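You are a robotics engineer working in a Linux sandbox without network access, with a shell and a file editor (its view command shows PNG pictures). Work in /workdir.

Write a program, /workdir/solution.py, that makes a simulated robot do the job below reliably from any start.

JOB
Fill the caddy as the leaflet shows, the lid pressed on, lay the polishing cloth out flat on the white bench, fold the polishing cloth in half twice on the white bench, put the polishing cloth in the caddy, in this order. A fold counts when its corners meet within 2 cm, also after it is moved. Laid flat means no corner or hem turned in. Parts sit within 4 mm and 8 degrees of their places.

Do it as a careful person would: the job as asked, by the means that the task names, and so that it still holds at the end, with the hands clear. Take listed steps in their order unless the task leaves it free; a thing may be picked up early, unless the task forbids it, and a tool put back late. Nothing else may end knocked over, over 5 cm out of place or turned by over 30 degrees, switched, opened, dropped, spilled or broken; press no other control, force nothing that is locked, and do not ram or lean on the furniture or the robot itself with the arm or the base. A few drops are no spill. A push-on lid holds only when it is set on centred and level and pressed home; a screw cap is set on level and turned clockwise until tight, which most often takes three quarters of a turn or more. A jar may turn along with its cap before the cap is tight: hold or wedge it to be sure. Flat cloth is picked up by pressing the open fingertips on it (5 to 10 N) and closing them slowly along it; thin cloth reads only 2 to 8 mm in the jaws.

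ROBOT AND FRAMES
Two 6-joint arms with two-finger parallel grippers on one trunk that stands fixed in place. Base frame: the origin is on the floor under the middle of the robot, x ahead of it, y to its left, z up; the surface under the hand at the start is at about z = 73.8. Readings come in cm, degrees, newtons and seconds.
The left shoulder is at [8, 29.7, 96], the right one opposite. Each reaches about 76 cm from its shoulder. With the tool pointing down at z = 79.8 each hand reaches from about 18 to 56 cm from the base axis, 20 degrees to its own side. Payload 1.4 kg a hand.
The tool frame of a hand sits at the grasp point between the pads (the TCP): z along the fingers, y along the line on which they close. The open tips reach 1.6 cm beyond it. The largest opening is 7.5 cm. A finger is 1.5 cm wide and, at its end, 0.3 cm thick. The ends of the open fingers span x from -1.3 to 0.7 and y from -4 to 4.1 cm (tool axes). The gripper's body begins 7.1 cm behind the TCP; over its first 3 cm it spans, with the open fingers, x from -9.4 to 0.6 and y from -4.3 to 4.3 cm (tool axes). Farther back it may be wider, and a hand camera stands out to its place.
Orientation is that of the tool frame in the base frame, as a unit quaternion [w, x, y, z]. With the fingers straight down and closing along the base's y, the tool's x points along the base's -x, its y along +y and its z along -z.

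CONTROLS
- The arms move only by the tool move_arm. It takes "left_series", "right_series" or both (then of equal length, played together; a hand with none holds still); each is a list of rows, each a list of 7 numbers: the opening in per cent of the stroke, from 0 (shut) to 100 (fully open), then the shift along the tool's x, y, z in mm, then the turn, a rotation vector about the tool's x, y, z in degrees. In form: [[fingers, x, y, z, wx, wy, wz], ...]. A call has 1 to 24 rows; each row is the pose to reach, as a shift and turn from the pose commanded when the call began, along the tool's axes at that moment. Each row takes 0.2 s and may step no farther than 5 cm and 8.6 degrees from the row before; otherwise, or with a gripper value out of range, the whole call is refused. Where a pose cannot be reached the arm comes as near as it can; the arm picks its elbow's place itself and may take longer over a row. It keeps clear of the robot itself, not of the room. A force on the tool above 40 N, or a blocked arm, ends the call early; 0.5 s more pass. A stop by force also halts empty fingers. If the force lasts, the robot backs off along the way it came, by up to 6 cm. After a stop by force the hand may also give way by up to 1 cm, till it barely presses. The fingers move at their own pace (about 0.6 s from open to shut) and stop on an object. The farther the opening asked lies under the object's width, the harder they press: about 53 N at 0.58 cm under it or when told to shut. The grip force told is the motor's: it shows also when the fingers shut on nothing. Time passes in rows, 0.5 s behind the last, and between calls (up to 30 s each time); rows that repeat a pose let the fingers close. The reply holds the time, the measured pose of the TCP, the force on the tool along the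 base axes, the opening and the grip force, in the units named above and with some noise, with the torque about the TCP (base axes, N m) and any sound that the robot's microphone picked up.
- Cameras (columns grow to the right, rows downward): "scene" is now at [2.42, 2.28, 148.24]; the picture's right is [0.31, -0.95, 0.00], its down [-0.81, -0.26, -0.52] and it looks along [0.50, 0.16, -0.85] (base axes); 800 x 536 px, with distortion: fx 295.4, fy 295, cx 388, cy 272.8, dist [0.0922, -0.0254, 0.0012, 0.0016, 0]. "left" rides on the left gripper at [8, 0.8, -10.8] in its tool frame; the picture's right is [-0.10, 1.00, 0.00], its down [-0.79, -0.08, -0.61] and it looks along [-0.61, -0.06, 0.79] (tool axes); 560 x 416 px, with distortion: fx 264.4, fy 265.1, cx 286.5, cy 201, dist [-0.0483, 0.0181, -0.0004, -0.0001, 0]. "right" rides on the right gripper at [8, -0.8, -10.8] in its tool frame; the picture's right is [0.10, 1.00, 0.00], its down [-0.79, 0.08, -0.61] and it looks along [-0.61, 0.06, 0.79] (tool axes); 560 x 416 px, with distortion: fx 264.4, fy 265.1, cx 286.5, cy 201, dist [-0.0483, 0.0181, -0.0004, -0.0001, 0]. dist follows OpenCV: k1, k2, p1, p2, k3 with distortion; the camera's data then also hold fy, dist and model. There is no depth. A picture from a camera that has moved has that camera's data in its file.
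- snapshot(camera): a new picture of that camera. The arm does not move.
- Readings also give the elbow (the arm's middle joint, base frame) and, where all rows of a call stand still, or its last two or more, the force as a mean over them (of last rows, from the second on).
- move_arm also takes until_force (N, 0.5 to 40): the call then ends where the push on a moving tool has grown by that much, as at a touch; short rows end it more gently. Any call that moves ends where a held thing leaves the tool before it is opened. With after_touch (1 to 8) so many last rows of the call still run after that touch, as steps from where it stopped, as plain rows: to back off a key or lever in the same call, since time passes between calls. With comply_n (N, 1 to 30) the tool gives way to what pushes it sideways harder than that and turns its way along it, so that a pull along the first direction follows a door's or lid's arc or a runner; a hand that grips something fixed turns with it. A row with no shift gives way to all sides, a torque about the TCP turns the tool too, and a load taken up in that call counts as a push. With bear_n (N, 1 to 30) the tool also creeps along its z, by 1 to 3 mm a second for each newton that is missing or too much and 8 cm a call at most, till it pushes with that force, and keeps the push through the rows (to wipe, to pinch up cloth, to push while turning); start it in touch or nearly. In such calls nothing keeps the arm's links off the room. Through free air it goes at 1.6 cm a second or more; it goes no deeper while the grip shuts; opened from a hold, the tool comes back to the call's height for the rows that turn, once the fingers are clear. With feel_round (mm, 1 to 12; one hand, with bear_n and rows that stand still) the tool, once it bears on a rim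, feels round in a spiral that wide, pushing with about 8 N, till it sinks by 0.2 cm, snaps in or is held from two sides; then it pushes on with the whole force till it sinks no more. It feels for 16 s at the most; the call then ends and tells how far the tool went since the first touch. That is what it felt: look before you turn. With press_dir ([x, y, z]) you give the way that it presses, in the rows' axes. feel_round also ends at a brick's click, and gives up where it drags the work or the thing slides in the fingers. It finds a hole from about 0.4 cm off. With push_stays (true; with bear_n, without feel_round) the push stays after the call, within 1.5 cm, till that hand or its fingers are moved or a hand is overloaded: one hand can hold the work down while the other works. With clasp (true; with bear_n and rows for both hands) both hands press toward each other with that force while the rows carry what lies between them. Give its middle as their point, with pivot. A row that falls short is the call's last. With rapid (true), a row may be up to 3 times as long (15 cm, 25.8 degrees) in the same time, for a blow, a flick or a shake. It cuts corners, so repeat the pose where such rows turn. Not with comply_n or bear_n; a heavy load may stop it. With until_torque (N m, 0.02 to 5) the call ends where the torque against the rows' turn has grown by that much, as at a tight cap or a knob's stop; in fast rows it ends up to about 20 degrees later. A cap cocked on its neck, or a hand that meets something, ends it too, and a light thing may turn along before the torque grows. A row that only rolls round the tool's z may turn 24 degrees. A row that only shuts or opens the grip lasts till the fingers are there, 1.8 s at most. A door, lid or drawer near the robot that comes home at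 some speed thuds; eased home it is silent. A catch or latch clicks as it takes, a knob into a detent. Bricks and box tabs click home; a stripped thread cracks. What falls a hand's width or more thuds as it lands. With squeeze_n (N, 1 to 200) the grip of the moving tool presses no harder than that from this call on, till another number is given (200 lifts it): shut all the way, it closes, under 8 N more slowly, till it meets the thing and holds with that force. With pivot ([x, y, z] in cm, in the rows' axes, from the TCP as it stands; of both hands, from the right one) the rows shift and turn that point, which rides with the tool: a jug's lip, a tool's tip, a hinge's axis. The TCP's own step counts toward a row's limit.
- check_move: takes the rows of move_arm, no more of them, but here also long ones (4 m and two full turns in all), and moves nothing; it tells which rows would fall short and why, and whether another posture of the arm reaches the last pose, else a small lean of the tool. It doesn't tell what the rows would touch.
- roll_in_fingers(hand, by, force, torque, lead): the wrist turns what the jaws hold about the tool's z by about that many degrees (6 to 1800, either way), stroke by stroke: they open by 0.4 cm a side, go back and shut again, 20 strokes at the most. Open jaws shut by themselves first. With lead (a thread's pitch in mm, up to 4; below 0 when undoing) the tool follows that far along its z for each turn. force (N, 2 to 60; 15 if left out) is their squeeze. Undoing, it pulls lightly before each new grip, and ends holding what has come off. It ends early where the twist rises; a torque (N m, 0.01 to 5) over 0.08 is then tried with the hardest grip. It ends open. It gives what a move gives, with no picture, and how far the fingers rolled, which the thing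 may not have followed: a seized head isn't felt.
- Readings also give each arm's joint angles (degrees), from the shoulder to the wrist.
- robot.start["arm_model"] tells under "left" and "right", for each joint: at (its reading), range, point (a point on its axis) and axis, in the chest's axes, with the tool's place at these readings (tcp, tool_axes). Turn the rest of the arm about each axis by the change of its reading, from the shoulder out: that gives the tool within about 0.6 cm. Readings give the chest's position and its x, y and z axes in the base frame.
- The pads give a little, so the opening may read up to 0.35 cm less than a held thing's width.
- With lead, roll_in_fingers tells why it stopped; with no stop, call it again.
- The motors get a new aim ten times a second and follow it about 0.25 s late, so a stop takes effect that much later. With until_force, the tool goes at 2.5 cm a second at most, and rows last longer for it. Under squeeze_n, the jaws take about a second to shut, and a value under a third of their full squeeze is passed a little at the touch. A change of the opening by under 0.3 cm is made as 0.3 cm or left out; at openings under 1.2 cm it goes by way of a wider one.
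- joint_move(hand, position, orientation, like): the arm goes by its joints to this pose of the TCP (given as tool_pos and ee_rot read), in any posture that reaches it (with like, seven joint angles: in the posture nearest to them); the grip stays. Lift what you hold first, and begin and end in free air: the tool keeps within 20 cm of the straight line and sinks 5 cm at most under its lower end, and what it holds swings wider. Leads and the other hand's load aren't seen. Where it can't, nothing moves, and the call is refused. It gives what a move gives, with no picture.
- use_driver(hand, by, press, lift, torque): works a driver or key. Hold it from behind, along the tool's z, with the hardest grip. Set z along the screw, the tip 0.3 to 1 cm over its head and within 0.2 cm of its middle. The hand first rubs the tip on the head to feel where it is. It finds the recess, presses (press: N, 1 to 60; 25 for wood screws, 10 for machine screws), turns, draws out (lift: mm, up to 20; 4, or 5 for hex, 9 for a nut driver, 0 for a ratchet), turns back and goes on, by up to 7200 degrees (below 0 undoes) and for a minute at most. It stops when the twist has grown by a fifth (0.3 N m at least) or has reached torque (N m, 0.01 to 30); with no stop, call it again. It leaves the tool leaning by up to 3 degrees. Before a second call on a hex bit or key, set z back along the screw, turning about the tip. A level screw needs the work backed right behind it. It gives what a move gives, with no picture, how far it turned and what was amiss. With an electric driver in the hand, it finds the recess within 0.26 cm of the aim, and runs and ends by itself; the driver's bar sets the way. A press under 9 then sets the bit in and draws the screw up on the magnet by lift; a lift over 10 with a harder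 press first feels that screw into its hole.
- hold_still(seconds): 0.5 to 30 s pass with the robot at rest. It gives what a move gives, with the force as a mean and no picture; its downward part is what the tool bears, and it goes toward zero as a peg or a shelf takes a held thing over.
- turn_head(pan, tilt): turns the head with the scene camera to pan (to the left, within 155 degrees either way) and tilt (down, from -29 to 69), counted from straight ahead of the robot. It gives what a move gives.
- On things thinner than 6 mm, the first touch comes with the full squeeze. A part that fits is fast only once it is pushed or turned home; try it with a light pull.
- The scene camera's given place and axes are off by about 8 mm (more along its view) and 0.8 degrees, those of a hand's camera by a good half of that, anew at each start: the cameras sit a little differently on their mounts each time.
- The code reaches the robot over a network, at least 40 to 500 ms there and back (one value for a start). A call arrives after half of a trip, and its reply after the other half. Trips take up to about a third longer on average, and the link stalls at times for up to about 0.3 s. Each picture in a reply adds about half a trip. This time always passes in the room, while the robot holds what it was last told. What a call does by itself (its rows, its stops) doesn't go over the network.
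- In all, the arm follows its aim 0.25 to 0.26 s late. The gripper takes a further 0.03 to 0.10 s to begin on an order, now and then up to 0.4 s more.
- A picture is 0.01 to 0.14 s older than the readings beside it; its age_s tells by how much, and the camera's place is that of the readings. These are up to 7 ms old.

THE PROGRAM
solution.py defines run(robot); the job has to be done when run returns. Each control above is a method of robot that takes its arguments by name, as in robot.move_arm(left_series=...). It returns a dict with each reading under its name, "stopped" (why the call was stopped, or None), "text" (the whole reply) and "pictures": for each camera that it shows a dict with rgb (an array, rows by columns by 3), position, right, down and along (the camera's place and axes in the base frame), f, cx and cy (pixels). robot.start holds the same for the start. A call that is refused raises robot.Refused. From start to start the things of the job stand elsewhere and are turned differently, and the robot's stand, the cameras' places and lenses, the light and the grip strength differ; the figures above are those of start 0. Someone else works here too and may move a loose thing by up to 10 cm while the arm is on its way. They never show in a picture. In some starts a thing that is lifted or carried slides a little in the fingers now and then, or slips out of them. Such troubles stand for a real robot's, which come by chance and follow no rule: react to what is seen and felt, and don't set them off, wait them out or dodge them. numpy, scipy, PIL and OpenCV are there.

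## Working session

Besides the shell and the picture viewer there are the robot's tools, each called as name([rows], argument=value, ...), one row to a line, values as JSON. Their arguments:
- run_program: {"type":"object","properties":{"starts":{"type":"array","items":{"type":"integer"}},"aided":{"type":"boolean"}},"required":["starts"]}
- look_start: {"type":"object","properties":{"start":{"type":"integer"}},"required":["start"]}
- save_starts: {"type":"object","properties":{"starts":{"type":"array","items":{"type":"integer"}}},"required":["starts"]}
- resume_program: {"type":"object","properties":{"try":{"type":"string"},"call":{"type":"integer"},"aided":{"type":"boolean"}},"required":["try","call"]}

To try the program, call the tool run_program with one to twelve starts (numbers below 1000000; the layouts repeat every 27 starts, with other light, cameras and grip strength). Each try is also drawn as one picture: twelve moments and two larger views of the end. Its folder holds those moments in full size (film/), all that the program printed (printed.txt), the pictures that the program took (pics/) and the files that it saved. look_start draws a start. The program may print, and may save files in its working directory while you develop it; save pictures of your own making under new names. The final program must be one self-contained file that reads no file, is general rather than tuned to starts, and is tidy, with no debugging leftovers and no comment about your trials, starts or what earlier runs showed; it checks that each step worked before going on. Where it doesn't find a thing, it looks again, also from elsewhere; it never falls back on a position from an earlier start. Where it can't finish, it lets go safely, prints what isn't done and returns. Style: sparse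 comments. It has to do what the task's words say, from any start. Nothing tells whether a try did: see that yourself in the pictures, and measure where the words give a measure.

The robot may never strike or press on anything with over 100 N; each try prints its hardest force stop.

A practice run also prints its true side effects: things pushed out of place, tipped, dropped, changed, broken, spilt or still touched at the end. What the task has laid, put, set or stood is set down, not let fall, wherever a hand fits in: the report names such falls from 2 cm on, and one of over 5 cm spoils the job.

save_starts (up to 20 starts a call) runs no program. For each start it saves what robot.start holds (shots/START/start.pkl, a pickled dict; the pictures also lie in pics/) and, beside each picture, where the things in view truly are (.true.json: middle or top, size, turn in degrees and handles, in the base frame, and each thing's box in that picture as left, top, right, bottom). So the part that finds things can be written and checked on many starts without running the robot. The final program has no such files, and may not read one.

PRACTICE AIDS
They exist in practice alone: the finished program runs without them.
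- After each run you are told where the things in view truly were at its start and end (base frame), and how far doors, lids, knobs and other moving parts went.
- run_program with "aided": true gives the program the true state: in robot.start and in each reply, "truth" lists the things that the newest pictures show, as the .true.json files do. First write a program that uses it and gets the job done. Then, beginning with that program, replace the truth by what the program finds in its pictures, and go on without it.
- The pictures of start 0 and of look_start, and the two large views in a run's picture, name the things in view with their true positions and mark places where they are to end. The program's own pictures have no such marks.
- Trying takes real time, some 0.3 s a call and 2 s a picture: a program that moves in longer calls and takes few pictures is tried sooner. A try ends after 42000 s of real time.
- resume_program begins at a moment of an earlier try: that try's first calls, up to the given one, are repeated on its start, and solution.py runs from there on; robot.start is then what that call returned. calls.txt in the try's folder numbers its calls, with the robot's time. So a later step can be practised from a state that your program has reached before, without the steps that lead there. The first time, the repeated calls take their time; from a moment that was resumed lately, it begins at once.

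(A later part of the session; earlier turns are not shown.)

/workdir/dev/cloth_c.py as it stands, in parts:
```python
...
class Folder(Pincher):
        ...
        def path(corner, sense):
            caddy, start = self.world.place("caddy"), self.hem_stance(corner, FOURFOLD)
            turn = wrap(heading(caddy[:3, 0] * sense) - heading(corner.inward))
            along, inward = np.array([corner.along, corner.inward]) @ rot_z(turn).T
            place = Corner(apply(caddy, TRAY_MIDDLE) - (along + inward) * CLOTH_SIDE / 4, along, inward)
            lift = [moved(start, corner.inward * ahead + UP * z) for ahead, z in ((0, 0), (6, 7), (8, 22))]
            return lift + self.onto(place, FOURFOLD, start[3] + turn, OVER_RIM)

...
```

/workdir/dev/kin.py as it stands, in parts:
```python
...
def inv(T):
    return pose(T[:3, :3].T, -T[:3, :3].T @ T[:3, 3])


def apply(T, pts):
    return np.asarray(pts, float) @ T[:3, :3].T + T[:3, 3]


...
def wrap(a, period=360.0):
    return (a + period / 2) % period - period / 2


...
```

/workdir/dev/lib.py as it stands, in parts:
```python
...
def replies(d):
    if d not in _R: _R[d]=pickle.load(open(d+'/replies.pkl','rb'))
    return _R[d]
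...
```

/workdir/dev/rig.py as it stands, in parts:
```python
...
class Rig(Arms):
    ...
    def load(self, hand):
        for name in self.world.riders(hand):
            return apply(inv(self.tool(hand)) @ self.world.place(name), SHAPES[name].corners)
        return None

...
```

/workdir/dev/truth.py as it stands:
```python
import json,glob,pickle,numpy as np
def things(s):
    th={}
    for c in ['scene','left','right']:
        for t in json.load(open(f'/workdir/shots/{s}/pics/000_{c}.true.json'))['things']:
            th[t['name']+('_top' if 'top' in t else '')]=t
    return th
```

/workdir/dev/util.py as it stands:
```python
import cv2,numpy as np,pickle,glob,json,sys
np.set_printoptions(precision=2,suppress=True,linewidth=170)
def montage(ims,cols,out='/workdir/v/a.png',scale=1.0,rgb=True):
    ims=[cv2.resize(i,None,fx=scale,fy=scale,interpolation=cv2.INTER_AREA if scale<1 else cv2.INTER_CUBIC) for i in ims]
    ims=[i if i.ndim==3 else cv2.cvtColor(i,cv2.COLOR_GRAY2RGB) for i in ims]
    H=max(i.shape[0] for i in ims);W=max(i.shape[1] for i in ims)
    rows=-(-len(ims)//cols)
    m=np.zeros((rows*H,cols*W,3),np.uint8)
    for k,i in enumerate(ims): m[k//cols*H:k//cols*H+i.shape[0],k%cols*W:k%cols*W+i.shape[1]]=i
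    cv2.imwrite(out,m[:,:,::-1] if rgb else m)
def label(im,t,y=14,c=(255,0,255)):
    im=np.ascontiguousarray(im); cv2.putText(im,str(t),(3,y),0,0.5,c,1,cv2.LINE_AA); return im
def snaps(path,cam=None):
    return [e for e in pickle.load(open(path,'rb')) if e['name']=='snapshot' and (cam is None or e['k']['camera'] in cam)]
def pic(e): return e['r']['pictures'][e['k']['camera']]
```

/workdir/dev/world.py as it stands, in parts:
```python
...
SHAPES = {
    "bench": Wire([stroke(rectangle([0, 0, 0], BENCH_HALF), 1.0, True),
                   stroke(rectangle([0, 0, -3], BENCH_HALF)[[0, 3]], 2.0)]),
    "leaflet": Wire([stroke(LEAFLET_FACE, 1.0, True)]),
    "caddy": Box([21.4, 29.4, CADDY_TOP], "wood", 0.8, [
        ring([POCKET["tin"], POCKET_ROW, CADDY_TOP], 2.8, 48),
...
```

```bash
cd /workdir/dev && cat outline.py; cat t33.py t31.py t6.py
```

```text
# ---------------------------------------------------------------- the cloth's outline

CLOTH_SIDE = 29.7
LEVEL = np.array([1.0, 1.0, 0.0])


def left_of(v):
    return np.cross(UP, v)


class Vertex:
    """A tip of the outline; square tells how much it looks like a free corner of the cloth."""

    def __init__(self, index, point, inward, square):
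        self.index, self.point, self.inward, self.square = index, point, inward, square


class Corner:
    """A square corner, with the ways along one of its hems and inward from that hem."""

    def __init__(self, point, along, inward):
        self.point, self.along, self.inward = point, along, inward
        self.diagonal = unit(along + inward)

    def at(self, along, inward, up=0.0):
        return self.point + self.along * along + self.inward * inward + UP * up

    def turned(self):
        return Corner(self.point, self.inward, self.along)


def hems_of(quad):
    """Each side's two corners, anticlockwise."""
    return [(Corner(a, unit(b - a), left_of(unit(b - a))), Corner(b, unit(a - b), left_of(unit(b - a))))
            for a, b in zip(quad, np.roll(quad, -1, 0))]


class Outline:
    """The cloth's rim in one picture, laid onto a level plane; it runs anticlockwise."""

    CELL, STEP = 0.125, 0.25

    def __init__(self, view, plane, half, bare):
        self.plane, self.half = plane, np.array(half, float)
        grid = plane_grid(plane, half, self.CELL)
        px = view.project(grid)
        self.known = view.shows(px) & (apply(inv(view.T), grid)[..., 2] > 1) & (sample(np.float32(bare), px) > 0.5)
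        r, g, b = cv2.split(view.smooth / view.white.astype(np.float32))
        rich = (np.minimum(r, g) - b) / (0.5 * (r + g) + 0.04)
        rough = cloth_mask(view, bare & view.clear)
        full = np.median(rich[rough]) if rough.any() else 1.0
        near = cv2.dilate(np.uint8(rough), np.ones((5, 5), np.uint8))
        self.mask = ndimage.binary_fill_holes((sample(rich * near, px) > 0.42 * full) & self.known)
        shade = np.log(sample(r + g, px) + 0.05)
        self.relief = ndimage.gaussian_gradient_magnitude(shade, 1.5) / self.CELL
        self.area = self.mask.sum() * self.CELL ** 2
        self.inside = cv2.distanceTransform(np.uint8(np.pad(self.known, 1)), cv2.DIST_L2, 3)[1:-1, 1:-1] * self.CELL
        rims = cv2.findContours(np.uint8(self.mask), cv2.RETR_EXTERNAL, cv2.CHAIN_APPROX_NONE)[0]
        self.rims = [self.trace(rim) for rim in sorted(rims, key=cv2.contourArea, reverse=True) if len(rim) > 50]
        self.points, self.seen = self.rims[0] if self.rims else (np.zeros((0, 3)), np.zeros(0, bool))

    def trace(self, rim):
        cells = rim[::-1 if cv2.contourArea(rim, True) > 0 else 1, 0, ::-1].astype(float)
        cells = ndimage.gaussian_filter1d(cells, 1.2, axis=0, mode="wrap")
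        run = np.r_[0, np.cumsum(norm(np.diff(cells, axis=0)))] * self.CELL
        cells = np.column_stack([np.interp(np.arange(0, run[-1], self.STEP), run, c) for c in cells.T])
        return self.place(cells), sample(self.inside, cells[:, ::-1]) > 0.4

    def place(self, cells):
        return apply(self.plane, np.c_[cells * self.CELL - self.half, np.zeros(len(cells))])

    def cells(self, points):
        return ((apply(inv(self.plane), points)[..., :2] + self.half) / self.CELL)[..., ::-1]

    def share(self, points):
        """How many of these points show, and how many of those show cloth, as shares."""
        px = self.cells(points)
        known = sample(self.inside, px) > 0.2
        return known.mean(), (sample(np.float32(self.mask), px) * known).sum() / max(known.sum(), 1)

    def stretch(self, index, first, last):
        return self.points[(index + np.arange(round(first / self.STEP), round(last / self.STEP) + 1)) % len(self.points)]

    def vertices(self):
        P, found = self.points, []
        legs = [unit(np.roll(P, -k * 10, 0) - P) for k in (1, -1)]
        bend = np.degrees(np.arctan2(np.cross(legs[0], legs[1])[:, 2], (legs[0] * legs[1]).sum(1))) % 360
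        for i in np.flatnonzero((bend == ndimage.minimum_filter1d(bend, 17, mode="wrap")) & (bend < 145) & self.seen):
            ahead, behind = self.stretch(i, 0.75, 6), self.stretch(i, -6, -0.75)[::-1]
            ways = [unit(leg[-1] - leg[0]) for leg in (ahead, behind)]
            crooked = max(np.abs((leg - leg[0]) @ left_of(way)).max() for leg, way in zip((ahead, behind), ways))
            angle = np.degrees(np.arccos(ways[0] @ ways[1]))
            flaws = ((angle - 90) / 16) ** 2 + ((bend[i] - 94) / 18) ** 2 + (crooked / 0.4) ** 2
            found.append(Vertex(i, P[i], unit(legs[0][i] + legs[1][i]), 1 / (1 + flaws)))
        return found

    def bulge(self, a, b):
        """How far the rim strays from the straight line between two vertices."""
        count = len(self.points)
        between = self.points[(a.index + np.linspace(0, wrap(b.index - a.index, count), 40).astype(int)) % count]
        return np.abs((between - a.point) @ left_of(unit(b.point - a.point))).max()

    def quad(self):
        """The corners, anticlockwise, of the four straight sides that fit the rim best."""
        P, normals, offsets = self.points, [], []
        way = unit(np.roll(P, -8, 0) - np.roll(P, 8, 0))
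        yaw = np.degrees(np.angle(np.exp(4j * np.arctan2(way[:, 1], way[:, 0])).sum())) / 4
        for along in map(toward, yaw + np.arange(0, 360, 90)):
            x, y = (P[way @ along >= min(0.8, np.sort(way @ along)[-3])] @ axis for axis in (along, left_of(along)))
            slope, offset = 0.0, np.median(y)
            for scale in (1.0, 0.5, 0.3):
                slope, offset = np.polyfit(x, y, 1, w=1 / np.hypot(scale, y - slope * x - offset))
            normals.append((left_of(along) - slope * along)[:2])
            offsets.append(offset)
        return np.array([np.r_[np.linalg.pinv([normals[k - 1], normals[k]]) @ [offsets[k - 1], offsets[k]], P[0, 2]] for k in range(4)])

    def hems(self):
        return hems_of(self.quad())

    def hem(self, side):
        return min(self.hems(), key=lambda ends: ends[0].inward @ side)

    def lack(self, corner):
        """How far the cloth stays behind a square corner, along its diagonal."""
        return min(((P - corner.point) @ corner.diagonal).min() for P, _ in self.rims)

    def stray(self, a, b):
        """How far the rim strays from the side between two corners, apart from its ends."""
        run, off = np.array([a.along, a.inward]) @ (self.points - a.point).T
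        return np.abs(off[(run > 5.5) & (run < norm(a.point - b.point) - 5.5) & (off < 7)]).max(initial=0)

    def ruffle(self, a, b):
        """How much a ridge or edge shows along the inside of a side, as where the hem is turned in."""
        band = np.array([[a.at(run, off) for off in np.arange(1.2, 6, 0.2)] for run in np.linspace(3, norm(a.point - b.point) - 3, 30)])
        return np.median(sample(self.relief, self.cells(band)).max(1))

    def flaw(self, sides):
        """Over 1 if this isn't the cloth halved once toward each of the sides, or spread out but for its corners."""
        hems = self.hems()
        wrong = [norm(a.point - b.point) - CLOTH_SIDE / (1 + any(abs(a.along @ side) > 0.7 for side in sides)) for a, b in hems]
        lack, stray = max(self.lack(a) for a, _ in hems), max(self.stray(a, b) for a, b in hems)
        dbg("flaw", self, wrong, lack, stray)
        return max(np.abs(wrong).max() / 1.3, lack / (1.5 if sides else 3.6), stray / 1.3)

    def tip(self, point, inward, within=3.5):
        """The outermost seen point of the rim near this one, or None."""
        best = None
        for P, seen in self.rims:
            depth = (P - point) @ inward
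            peak = depth == ndimage.minimum_filter1d(depth, 17, mode="wrap")
            for p in P[peak & ndimage.minimum_filter1d(seen, 3, mode="wrap") & (norm((P - point) * LEVEL) < within)]:
                best = p if best is None or norm(p - point) < norm(best - point) else best
        return best

    def corner(self, near, width=None):
        """Finds a square corner again by its hem and the edges that show at the hem's ends; or gives None."""
        if not self.rims:
            return None
        P = np.vstack([P[seen] for P, seen in self.rims])
        N = np.vstack([left_of(unit(np.roll(P, -3, 0) - np.roll(P, 3, 0)))[seen] for P, seen in self.rims])
        for band in (6.0, 3.5, 2.0, 1.0, 0.6, 0.5):
            edges = [near, near.turned()] + ([Corner(near.at(width, 0), near.inward, -near.along)] if width else [])
            rows, misses = [np.diag([0.05, 0.05, 6.0])], [np.zeros(3)]
            for edge in edges:
                run, off = np.array([edge.along, edge.inward]) @ (P - edge.point).T
                on = (np.abs(off) < band) & (N @ edge.inward > 0.9) & (run > 1 - band)
                on &= run < (9 if not width else width if edge is near else 5)
                on &= on.sum() >= 5
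                if edge is near and not on.any():
                    return None
                weight = 1 / np.hypot(1, run[on] / 4) / np.hypot(1, 3 * off[on] / band) / (1 if edge.point is near.point else 2)
                turn = left_of(P[on] - near.point) @ edge.inward
                rows.append(np.c_[np.tile(edge.inward[:2], (on.sum(), 1)), turn] * weight[:, None])
                misses.append(off[on] * weight)
            dx, dy, turn = np.linalg.lstsq(np.vstack(rows), np.concatenate(misses), rcond=None)[0]
            near = Corner(near.point + [dx, dy, 0], *np.array([near.along, near.inward]) @ rot_z(np.degrees(turn)).T)
        return near
exec(open('t31.py').read().split('for s in map')[0]);exec(open('ex.py').read())
for s in map(int,sys.argv[1:]):
    r=lay(s);S=r.site;out='%2d %s %3d'%(s,S[:2,3].astype(int),heading(S[:3,0]))
    for sh in (0,3,6,9):
      o=Sq(S@pose(p=[sh,0,0]),[14.85,14.85]);out+=' |'
      for hand in HANDS:
        c=max(o.hem(-S[:3,0]),key=lambda c:c.point@S[:3,1]*SIDE[hand]);res=''
        for a,i,b in ((13,-1,25),(3.3,1.3,30),(3.3,1.6,40),(3.3,1.6,50)):
            st=under(r,hand,c,a,i,0,b,4.5)
            az=heading(c.along);ah=heading(c.point-arm_root(hand));st[3]=ah+wrap(az-ah);st[5]=b*np.sign(left_of(toward(az))@c.inward)
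            q,l=r.reach(hand,st);ro=r.rooms(hand,[q],4.5,skip=[OTHER[hand],'cloth'])[0]
            res+='R' if abs(q[5])>114 or abs(st[3]-ah)>118 else 'L' if l>3 else 'o' if ro[1]<0.2 else 't' if ro[0]<.2 else '.'
        out+=' '+res
    print(out)
from t6 import *
import lib
exec(open('cdbg.py').read())
class Sq(Outline):
    def __init__(s,T,half): s.q=apply(T,np.array([[-1,-1,0],[1,-1,0],[1,1,0],[-1,1,0]])*[*half,0])
    def quad(s): return s.q
def lay(s):
    for k in range(6):
        if os.path.exists(f'/workdir/shots/{s+27*k}/start.pkl'):
            r=fake(s+27*k)
            if 'caddy' in r.world.on: break
    r.__class__=Folder;r.heap=r.heap[:0]
    for n in PARTS: r.world.put(n,r.seat(n),on='caddy')
    r.site=r.find_site();return r
def W(r,w): return ' '.join('%s n%d %s>%s t%d b%d l%d'%(h[0],len(x),x[0,:2].astype(int),x[-1,:2].astype(int),x[0,4],abs(x[-1,5]),r.reach(h,x[-1])[1]) for h,x in w.items())
for s in map(int,sys.argv[1:]):
    r=lay(s);t=time.time();S=r.site;out='%d'%s
    o=Sq(S@pose(p=[-1,0,0]),[7.425,14.85]);p=r.plan_second(o.hems(),-S[:3,0]);out+=' F2 %.1f'%p[0]
    if len(p)>1:
        out+=' '+W(r,p[1])+' %.0fs'%(time.time()-t);m=list(p[3].values())[0]
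        o=Sq(pose(rot_z(heading(m.inward)),m.at(7.4,7.4)),[7.425]*2)
        c,w=r.stow_ways(o.hem(m.inward)[0])
        if c>8:
            b=r.plan_shove(o,-m.inward);out+=' | shove %.1f'%b[0]
            if len(b)>1:
                out+=' %s %d'%(b[1][0],b[3]);u=rot_z(b[3])@m.inward;o=Sq(pose(rot_z(heading(u)),b[2][-1,:3]),[7.425]*2);c,w=r.stow_ways(o.hem(u)[0])
        out+=' | stow %.1f '%c+(W(r,w) if w else '')
    print(out,'%.0fs'%(time.time()-t),flush=True)
from lib import *
def fake(s):
    d=pickle.load(open(f'/workdir/shots/{s}/start.pkl','rb'));th=things(s)
    class R: start=d
    r=Packer.__new__(Packer);Arms.__init__(r,R);r.world=w=World({});w.q=r.q;tb=th['white bench_top']
    w.reset('bench',[*tb['top'][:2],tb['yaw']+90,tb['top'][2]],[.1]*4)
    for n,N in NAMES.items():
        if N in th: w.put(n,pose(rot_z(th[N]['yaw']*(n in('caddy','cork','stand'))),[*th[N]['centre'][:2],w.level]))
    if 'stand' not in w.on: w.put('stand',r.bench@pose(p=[-7,-13,0]))
    w.put('leaflet',r.bench@pose(p=[10,-7,0]))
    c=np.array(th['polishing cloth']['centre']) if 'polishing cloth' in th else None
    r.heap=np.zeros((0,3)) if c is None else c+np.random.default_rng(0).uniform(-1,1,(40,3))*[7,4,0]
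    return r
if __name__=='__main__':
  def dbg(k,*a):
    global out
    if k=='plan':
        b=a[2];out+=' | %s %.1f'%(a[1],b[0])+(' %s t%d%s'%(b[1][0],b[2].tilt,' RELAY' if b[4] is not None else '') if len(b)>2 else ' (%d,%d)'%a[3:5])
  import lib;lib.dbg=dbg
  for s in map(int,sys.argv[1:]):
    r=fake(s);out='';t=time.time()
    if 'caddy' not in r.world.on: print(s,'no caddy');continue
    for n in PARTS:
        if n in r.world.on:
            try: r.plan(n)
            except Trouble as e: pass
        r.world.put(n,r.seat(n),on='caddy')
    print(s,out,'%.0fs'%(time.time()-t))
```

```bash
cd /workdir/dev && cat cdbg.py debug.py c7.py build.py ll; cat $(which lg) 2>/dev/null || cat lg
```

```text
def _DL(rig, p):
    a = apply(inv(rig.bench), p); return np.round(np.stack([a[..., 0] + BENCH_HALF[0], BENCH_HALF[1] - a[..., 1], a[..., 2]], -1), 1)
def _corners(rig):
    c = _D.truth.get('polishing cloth')
    if not c or 'own_corners' not in c: return None
    return np.array(c['own_corners']) + apply(rig.world.place('caddy'), UP * 1.5) - _D.truth['caddy']['centre']
def _meet(P):
    if P is None: return ''
    D = spatial.distance.cdist(P, P)
    return 'MEET %s all %.1f xy %.1f' % (np.round(min([D[0, 1], D[2, 3]], [D[0, 3], D[1, 2]], key=max), 1), D.max(), spatial.distance.pdist(P[:, :2]).max())
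def dbg_flaw(o, *m): o.measures = m
def dbg_cloth(rig, o, sides):
    v = _D.view; S = 6
    d, l = np.meshgrid(np.arange(47, -3, -1 / S), np.arange(-1, 64, 1 / S), indexing='ij')
    im = sample(v.rgb, v.project(apply(rig.bench, np.stack([d - BENCH_HALF[0], BENCH_HALF[1] - l, 0 * d], -1))))
    def px(p): a = _DL(rig, v.at_height(v.project(p), rig.world.level)); return np.array([int((a[1] + 1) * S), int((47 - a[0]) * S)])
    for t in o.vertices(): cv2.putText(im, '%.0f' % (100 * t.square), tuple(px(t.point - t.inward * 2) + [-8, 4]), 0, 0.45, (255, 0, 0), 1)
    P = _corners(rig); f = o.flaw(sides)
    for k, p in enumerate(P if P is not None else []):
        cv2.circle(im, tuple(px(p)), 2, (0, 0, 255), -1); cv2.putText(im, str(k), tuple(px(p) + [3, -3]), 0, 0.4, (0, 0, 255), 1)
    dbg('image', rig, 'top', im)
    say('CLOTH', len(sides), 'area %.2f' % (o.area / CLOTH_SIDE ** 2), 'flaw', float(f), *[np.round(m, 1) for m in o.measures if f < 3], *(('open', _D.truth['polishing cloth']['lies_open'], np.round(P[:, 2] - rig.world.level, 1) if f < 3 else '', _meet(P) if sides else '') if P is not None else ()))
    if f < 1.5 or not getattr(_D, 'once', 0): _D.once = 1; dbg('stage', rig, 's%d' % _D.calls); _D.notes.pop()
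    _D.notes.append('%s%.0f' % ('aFG'[len(sides)], 100 * o.area / CLOTH_SIDE ** 2))
    _D.n = getattr(_D, 'n', 0) + 1
    if _D.n > globals().get('MAXN', 99) or (globals().get('STRICT') and sides and f > 1): raise KeyError('enough')
def dbg_close(rig, v, o): o.view = v
def dbg_corner(rig, o, c, f):
    im = sample(o.view.rgb, o.view.project(plane_grid(o.plane, o.half, o.CELL)))
    def px(p): return tuple(np.round((apply(inv(o.plane), p)[:2] + o.half) / o.CELL).astype(int)[::-1].tolist())
    cv2.circle(im, px(c.point), 2, (255, 0, 0), -1)
    for leg in (f.along, f.inward) if f else []: cv2.line(im, px(f.point), px(f.point + 6 * leg), (0, 0, 255), 1)
    P = _corners(rig); b = ''; A = np.array([c.along, c.inward, UP])
    if P is not None and f:
        low = P[P[:, 2] < rig.world.level + 2.5]; b = (f.point - low[np.argmin(norm((low - f.point) * LEVEL))]) if len(low) else np.zeros(3)
        _D.bias = {**getattr(_D, 'bias', {}), o.view.hand: b * LEVEL * (norm(b * LEVEL) < 2)}; b = np.round(A @ b, 1)
    say('  corner', f and np.round(A @ (f.point - c.point), 1)[:2], 'seen-true', b)
    cv2.imwrite('k%03d.jpg' % _D.calls, im[::-1, ::-1, ::-1])
def dbg_hold(rig, value, cost, hold): say('  hold', float(value), float(cost), *['%s %s %.2f' % (h[0], _DL(rig, t.point)[:2], getattr(t, 'square', 9)) for h, t in hold.items()])
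def _ways(rig, ways): return ['%s %s>%s roll %.0f>%.0f tilt %d bank %d lean %s' % (h[0], *[_DL(rig, s[:3])[:2].round().astype(int) for s in w[[0, -1]]], *[s[3] - heading(s[:3] - arm_root(h)) for s in w[[0, -1]]], w[0, 4], w[-1, 5], rig.reach(h, w[-1])[1]) for h, w in (ways or {}).items()]
def dbg_lay(rig, cost, ways): say('  lay', float(cost), *_ways(rig, ways))
def dbg_half(rig, S): _D.half = {h: '%.1f/%.0f' % (rig.gap(h), rig.state[h + '_finger_force']) for h in S}
def dbg_pinch(rig, S): say('  pinch', *['%s %s %.2f %s' % (h[0], _D.half[h], rig.gap(h), s[3:].round()) for h, s in S.items()], getattr(_D, 'level', ''))
def _fmt(v): return '[' + ' '.join('%.1f' % x for x in v) + ']'
def dbg_mates(rig, mates): _D.mates = mates
def dbg_down(rig, mates):
    _D.mates = mates = mates or _D.mates
    for h, m in mates.items() if globals().get('DOWN') else []:
        v = rig.look(h); cv2.imwrite('p%03d.jpg' % _D.calls, v.rgb[:, :, ::-1]); P = _corners(rig); t = rig.tips(h); A = np.array([m.along, m.inward, UP])
        if len(mates) == 1: A = rot_z(rig.stance[h][3]).T
        if P is None: continue
        near = [k for k in range(4) if norm((P[k] - t) * LEVEL) < (11 if len(mates) > 1 else 30) and P[k, 2] > t[2] - 14]
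        say('  DOWN', h[0], 'z %.1f' % (t[2] - rig.world.level), rig.gap(h), *['%d%s' % (k, np.round(A @ (P[k] + getattr(_D, 'bias', {}).get(h, 0) - rig.grounded(t)), 1)) for k in near], _meet(P) if len(near) > 1 else '')
def dbg_end(rig):
    rig.look(); say('END', _meet(_corners(rig))); _D.notes.append(_meet(_corners(rig)))
def dbg_tell(rig, tag, azimuth, hands):
    if not globals().get('DOWN'): return
    for h in hands: v = rig.look(h); cv2.imwrite('m%03d.jpg' % _D.calls, v.rgb[:, :, ::-1])
    P = _corners(rig); A = np.array([toward(azimuth + 90), toward(azimuth), UP])
    if P is not None: say('T', tag, *['%.2f' % rig.gap(h) for h in HANDS], *[_fmt(A @ (p - rig.grounded(P.mean(0)))) for p in P], _meet(P))
def dbg_lack(rig, lack):
    P = _corners(rig); say('  lack', lack, *(['D %.1f/%.1f z' % (norm((P[0] - P[2])[:2]), norm((P[1] - P[3])[:2])), _fmt(P[:, 2] - rig.world.level), np.argmin(norm(P - rig.tips(_D.view.hand)))] if P is not None else []))
def dbg_level(rig, b): _D.level = ' '.join('%.1f' % v for v in b.values())
def dbg_tow(rig, hand):
    v = rig.look(hand) if rig.grip[hand] else _D.view; cv2.imwrite('p%03d.jpg' % _D.calls, v.rgb[:, :, ::-1]); P = _corners(rig)
    if P is not None: say('  TOW', rig.gap(hand), _fmt(apply(inv(rig.world.place('caddy')), P.mean(0)) - TRAY_MIDDLE), _meet(P))


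import time as _time, pickle as _pickle, os as _os, traceback as _tb
np.set_printoptions(precision=2, suppress=True, linewidth=200)
_N = {'tin':'beeswax tin','lid':'tin lid','brush':'round wax brush','flask':'small oil flask','cork':'cork block','stand':'brush stand','caddy':'caddy','cloth':'polishing cloth'}
class _D:
    log = None; calls = 0; truth = {}; clock = 0; replies = []; last = {}; notes = []; mates = {}
class Spy:
    def __init__(self, robot):
        self.r = robot; self.start = robot.start; self.Refused = robot.Refused; self.note(robot.start, 'start', {})
    def note(self, r, name, k):
        t = r.get('truth')
        for x in ((t['things'] if isinstance(t, dict) else t) if t else []):
            _D.truth[x['name'] + ('_top' if 'top' in x else '')] = x
        _D.clock = r.get('clock', _D.clock); _D.last = r
        slim = {a: b for a, b in r.items() if a not in ('pictures', 'text')}
        slim['pictures'] = {c: {a: b for a, b in p.items() if a != 'rgb'} for c, p in r.get('pictures', {}).items()}
        _D.replies.append((name, k, slim))
        odd = {a: b for a, b in slim.items() if b and not a.startswith(('left_', 'right_', 'chest', 'head', 'clock', 'truth', 'pictures', 'arm_model')) and 'joints allow' not in a and 'stops so far' not in a}
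        if odd and _D.calls > getattr(_D, 'quiet', 0): _D.quiet = _D.calls + 6 * ('stopped' not in odd); say('  !', str(odd).replace(' hand out of reach, approached as far as the arm can', '')[:110])
    def __getattr__(self, name):
        def f(**k):
            if _time.time() - _D.t0 > globals().get('LIMIT', 3000): raise KeyError('time')
            r = getattr(self.r, name)(**k); _D.calls += 1; self.note(r, name, k); return r
        return f
def say(*a):
    if _D.log is None: _D.log = open('log.txt', 'w')
    print('%d %.0fs' % (_D.calls, _D.clock), *[('%.2f' % x if isinstance(x, float) else x) for x in a], file=_D.log, flush=True)
def _err(rig, name):
    t = _D.truth.get(_N.get(name))
    if t is None or name not in rig.world.on: return ''
    return 'err %s' % (apply(rig.world.place(name), UP * SHAPES[name].height / 2) - t['centre'])
def dbg(kind, rig, *a):
    if kind == 'follow':
        paths, why = a
        say('    follow', *['%s n%d %s' % (h[0], len(p), rig.q[h] - p[-1][0]) for h, p in paths.items()], why or '')
    elif kind == 'look':
        a[0].n = _D.calls; _D.view = a[0]
        _D.replies[-1][2]['view'] = dict(T=a[0].T, white=getattr(a[0], 'white', None), q=dict(rig.q), bench=rig.bench if 'bench' in rig.world.slot else None, tools={h: rig.tool(h) for h in HANDS}, gaps={h: rig.gap(h) for h in HANDS}, clear=np.packbits(a[0].clear), things={n: rig.world.place(n) for n in rig.world.on})
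    elif kind == 'observe':
        view, name, support = a
        say('   obs', view.hand, name, float(support), _err(rig, name))
        if support < 0.62:
            im = view.rgb.copy(); im[~view.clear] //= 2
            for p in np.round(edge_pixels(view, SHAPES[name], inv(view.T) @ rig.world.place(name))[1]).astype(int): im[p[1]:p[1] + 2, p[0]:p[0] + 2] = (255, 0, 255)
            cv2.imwrite('o%03d_%s.jpg' % (view.n, name), im[:, :, ::-1])
    elif kind == 'track': say('  track', a[0].hand, a[1], float(a[2]), a[3] is not None and a[3][:3, 3], a[3] is not None and a[3][2, 2] < .9 and 'LYING')
    elif kind == 'route': say('   route', a[0], a[1], float(a[2]), a[3])
    elif kind == 'plan':
        b = a[1]; say('PLAN', a[0], float(b[0]), *((b[1], b[2].tilt, b[2].azimuth, b[3], b[4] is not None and b[4][:3, 3]) if len(b) > 2 else a[2:]))
    elif kind == 'at': say('  at', a[1], (rig.tool(a[0]) - a[2])[:3, 3], rig.state[a[0] + '_wrist_force'])
    elif kind == 'align': say('  align', *a)
    elif kind == 'say': say('  ', a[1], rig.tool(a[0])[:3, 3], rig.gap(a[0]), rig.state[a[0] + '_wrist_force'])
    elif kind == 'slip': say('SLIP', a[0]); _D.notes.append('%d:%s' % (_D.calls, a[0]))
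    elif kind == 'stage':
        say('STAGE', *a); _D.notes.append('%s@%d' % (a[0], _D.calls))
        _pickle.dump({k: v.__dict__ if k == 'world' else v for k, v in rig.__dict__.items() if k not in ('robot', 'state')}, open('state_%s.pkl' % a[0], 'wb'))
    elif kind == 'image': cv2.imwrite('c%03d_%s.jpg' % (_D.calls, a[0]), a[1][:, :, ::-1])
    elif 'dbg_' + kind in globals(): globals()['dbg_' + kind](rig, *a)
    else: say(kind, *a)
_run = run
def run(robot):
    t = _D.t0 = _time.time()
    try:
        _run(Spy(robot))
    except Exception:
        say(_tb.format_exc()); print(_tb.format_exc().splitlines()[-1])
    print(' '.join(_D.notes)[-400:], 'real %.0fs' % (_time.time() - t))
    _pickle.dump(_D.replies, open('replies.pkl', 'wb'))

def run(robot):
    rig = restore(Folder, robot); sides = rig.sides
    for _ in range(6):
        outline = rig.see_cloth()
        if sides and outline.flaw(sides) > 2.5: break
        try:
            if len(sides) == 2:
                if rig.stow(outline, sides): break
            else: rig.fold(outline, sides)
        except Slip as slip:
            dbg("slip", rig, slip); rig.put_down()
    rig.park(); dbg("end", rig)
MAXN = 7; DOWN = 1; LIMIT = 1500
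import sys,re,os
mods=['kin','view','shapes','body','world','find','rig','parts']+[m for m in ('outline','hands','cloth') if os.path.exists(f'/workdir/dev/{m}.py')]
final=sys.argv[1]=='final'
src=''.join(open(f'/workdir/dev/{m}.py').read() for m in mods+(['job'] if final else sys.argv[1:]+['cdbg','debug']))
if final: src=re.sub(r'(?m)^ *dbg\(.*\n','',src)
compile(src,'solution.py','exec')
open('/workdir/solution.py','w').write(src);print(src.count('\n'),'lines')
#!/bin/bash
d=$(ls -d /workdir/runs/* | tail -1); grep -v 'follow\|route\| obs \|s touch\|STAGE' $d/log.txt | cut -c1-${1:-190}
rm -f /workdir/v/a.png; n=$(basename $d); python sh.py ${2:-6} ${3:-0.9} ${n%%_*}:${n##*start}:m 2>/dev/nullwhich: no lg in (/usr/local/sbin:/usr/local/bin:/usr/sbin:/usr/bin:/sbin:/bin)
```

```bash
cd /workdir/dev && cat lib.py | head -40; type lg; grep -n "lg" ~/.bashrc 2>/dev/null; cat > t35.py <<'E'
from lib import *
import glob
for d in sorted(glob.glob('/workdir/runs/070_*')+glob.glob('/workdir/runs/097_*')):
    out=d.split('/')[-1]
    for f in sorted(glob.glob(d+'/state_s*.pkl')):
        s=pickle.load(open(f,'rb'))
        if s['sides'] or len(s['heap'])<10: continue
        P=apply(inv(s['site']),s['heap'])[:,:2]
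        (c,wh,a)=cv2.minAreaRect(np.float32(P))
        if min(wh)>27: out+='  (%.0f %.0f %.0f°)'%(*c,wrap(a,90))
    print(out)
E
python t35.py; grep -n "^SHAPES\|^CADDY\|^TRAY\|^POCKET\|^SEAT" -A3 shapes.py | head -60
```

```text
import sys,time,os; sys.path.insert(0,'/workdir/dev')
from util import *
from truth import things
MODS=[m for m in ('kin','view','shapes','body','world','find','rig','parts','outline','hands','cloth','job') if os.path.exists(f'/workdir/dev/{m}.py')]
def dbg(*a,**k): pass
for m in MODS: exec(compile(open(f'/workdir/dev/{m}.py').read(),f'/workdir/dev/{m}.py','exec'))
NAMES={'tin':'beeswax tin','lid':'tin lid','brush':'round wax brush','flask':'small oil flask','cork':'cork block','stand':'brush stand','caddy':'caddy'}
def joints(st,h):
    a=st[h+'_joint angles'];s=SIDE[h]
    return np.array([-s*a[0],a[1],a[3],a[4],s*(a[5]-90),-s*a[6]])
def mask_robot(v,st):
    B=inv(v.T);m=v.hull(apply(B,SHELF.corners+SHELF_AT),3)
    for h in HANDS:
        q=joints(st,h)
        for a,b,r in limbs(h,q): m|=v.hull(apply(B,np.vstack([a+BALL*(r+.7),b+BALL*(r+.7)])),3)
        for P in gripper_parts(7.5): m|=v.hull(apply(B@fk(h,q),P),5)
    v.clear=~m
def draw(v,shape,T,im,c=(255,0,255)):
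    _,px,_=edge_pixels(v,shape,T)
    for p in np.round(px).astype(int): im[p[1],p[0]]=c
def run_dir(n,s): return f'/workdir/runs/{int(n):03d}_start{s}'
_R={}
def replies(d):
    if d not in _R: _R[d]=pickle.load(open(d+'/replies.pkl','rb'))
    return _R[d]
def looks(d): return [k for k,r in enumerate(replies(d)) if r[0]=='snapshot']
def get_view(d,n):
    name,k,r=replies(d)[n];cam=k['camera'];p=dict(r['pictures'][cam])
    F=[f for f in sorted(glob.glob(d+'/pics/*.png'),key=lambda f:int(os.path.basename(f).split('_')[0])) if not os.path.basename(f).startswith('000')]
    L=looks(d);p['rgb']=cv2.imread(F[L.index(n)-len(L)])[:,:,::-1].copy()
    v=View(p);v.hand=None if cam=='scene' else cam;i=v.info=r.get('view');v.n=n
    if i:
        v.T=i['T'];v.white=i['white'];v.clear=np.unpackbits(i['clear'])[:v.height*v.width].reshape(v.height,v.width)>0
    t=r.get('truth');v.truth={x['name']+('_top' if 'top' in x else ''):x for x in ((t['things'] if isinstance(t,dict) else t) if t else [])}
    return v
070_start53
070_start54  (-2 -0 2°)
070_start55
070_start56
070_start57
070_start58
070_start59
070_start62
070_start63
070_start71
070_start72
070_start77
097_start108
097_start109
097_start111
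097_start112
097_start113
097_start114
097_start115
097_start116
097_start118
097_start119
097_start120
097_start121bash: type: lg: not found
```

```bash
cd /workdir/dev && ls | tr '\n' ' ' | cut -c1-1500; echo; grep -n "def heap_points" -A14 find.py; cat > t35.py <<'E'
from lib import *
import glob
for d in sorted(glob.glob('/workdir/runs/070_*')+glob.glob('/workdir/runs/097_*')):
    out=d.split('/')[-1]
    if not os.path.exists(d+'/replies.pkl'): continue
    for f in sorted(glob.glob(d+'/state_s*.pkl')):
        s=pickle.load(open(f,'rb'));n=int(f.split('_s')[-1][:-4])
        if s['sides']: continue
        t=replies(d)[n][2].get('truth');t={x['name']:x for x in (t['things'] if isinstance(t,dict) else t)}
        if 'polishing cloth' not in t: continue
        P=apply(inv(s['site']),np.array(t['polishing cloth']['own_corners']))[:,:2]
        (c,wh,a)=cv2.minAreaRect(np.float32(P))
        if min(wh)>26: out+='  (%.0f %.0f %.0f°)'%(*c,wrap(a,90))
    print(out)
E
python t35.py; grep -n "CADDY_\|TRAY_\|SEATS\|height" shapes.py | head -30; python -c "
from lib import *
print({k:(round(v.height,1),round(v.radius,1)) for k,v in SHAPES.items() if hasattr(v,'height')})"
```

```text
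arm0.py body.py build.py c1.py c2.py c3.py c4.py c5.py c6.py c7.py cal1.py cal2.py cal3.py cal3b.py cal4.py cal5.py cdbg.py cloth.py cloth_046.txt cloth_b.py cloth_c.py cloth_flip.txt cloth_hang.txt cloth_mid.py cloth_old.py cloth_pinch.py debug.py e1.py e10.py e11.py e2.py e20.py e21.py e22.py e23.py e24.py e25.py e26.py e27.py e28.py e29.py e3.py e30.py e31.py e32.py e33.py e34.py e35.py e36.py e37.py e38.py e39.py e4.py e5.py e6.py e7.py e8.py e9.py e_.py ed.py ex.py find.py ft.py gs.py h1.py h2.py h3.py hands.py hands_c.py hands_mid.py hands_old.txt hands_pinch.py hz.py job.py k0.py kin.py lg lib.py ll mkstate.py o1.txt o2.txt opt.py outline.py p1.py parts.py pz.py r0.py rig.py rp.py sh.py shapes.py state.py t1.py t10.py t11.py t12.py t13.py t14.py t15.py t16.py t17.py t18.py t19.py t2.py t20.py t21.py t22.py t23.py t24.py t25.py t3.py t30.py t31.py t32.py t33.py t34.py t35.py t4.py t5.py t6.py t7.py t8.py t9.py tl tr.py truth.py util.py view.py world.py x0.py x1.py x2.py x3.py x4.py x5.py x6.py x7.py zm.py zo.py 

171:def heap_points(view, bench, bare):
172-    """Points in the crumpled cloth, to keep clear of."""
173-    grid = plane_grid(bench @ pose(p=UP * 2), BENCH_HALF, 1.5).reshape(-1, 3)
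174-    mask = ndimage.binary_erosion(cloth_mask(view, bare), iterations=3)
175-    return grid[sample(np.float32(mask), view.project(grid)) > 0.5]
070_start53
070_start54  (0 0 3°)  (0 0 3°)  (-2 1 2°)  (-2 1 2°)
070_start55  (3 -1 5°)  (3 -1 5°)  (1 -1 -0°)  (1 -1 1°)
070_start56
070_start57  (2 1 -0°)  (3 1 -0°)
070_start58  (2 -0 -8°)  (2 -0 -8°)
070_start59  (-2 -0 -2°)  (-1 -4 8°)
070_start62  (0 4 -2°)  (0 4 -2°)
070_start63
070_start71
070_start72
070_start77  (-0 1 -4°)  (-0 1 -4°)
097_start108
097_start109  (1 -0 1°)  (1 -0 1°)
097_start111  (2 -1 -1°)  (2 -1 -2°)
097_start112
097_start113  (-2 4 2°)  (2 0 -1°)  (2 1 -3°)
097_start114  (0 0 4°)  (0 0 3°)
097_start115  (-0 -2 -9°)  (-0 -2 -8°)
097_start116
097_start118  (0 -5 -3°)  (0 -5 -3°)
097_start119  (2 -0 6°)  (2 -0 6°)
097_start120
097_start121
31:    """A round body standing on its origin, from (radius, height) pairs."""
37:        self.radius, self.height = self.profile.max(0)
47:        top = np.vstack([ring(UP * self.height, self.profile[-1, 0] * t, 8)[0] for t in (0.35, 0.78)])
55:        over = np.abs(p[..., 2] - self.height / 2) - self.height / 2
76:        self.height, self.radius = size[2], norm(self.half[:2])
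78:        self.corners = np.vstack([rectangle([0, 0, z], self.half) for z in (0, self.height)])
{'caddy': (3.0, np.float64(18.2)), 'stand': (2.4, np.float64(3.5)), 'tin': (np.float64(4.3), np.float64(2.7)), 'lid': (np.float64(1.1), np.float64(2.9)), 'brush': (np.float64(11.0), np.float64(1.5)), 'flask': (np.float64(8.3), np.float64(1.6)), 'cork': (4.8, np.float64(3.0))}
```

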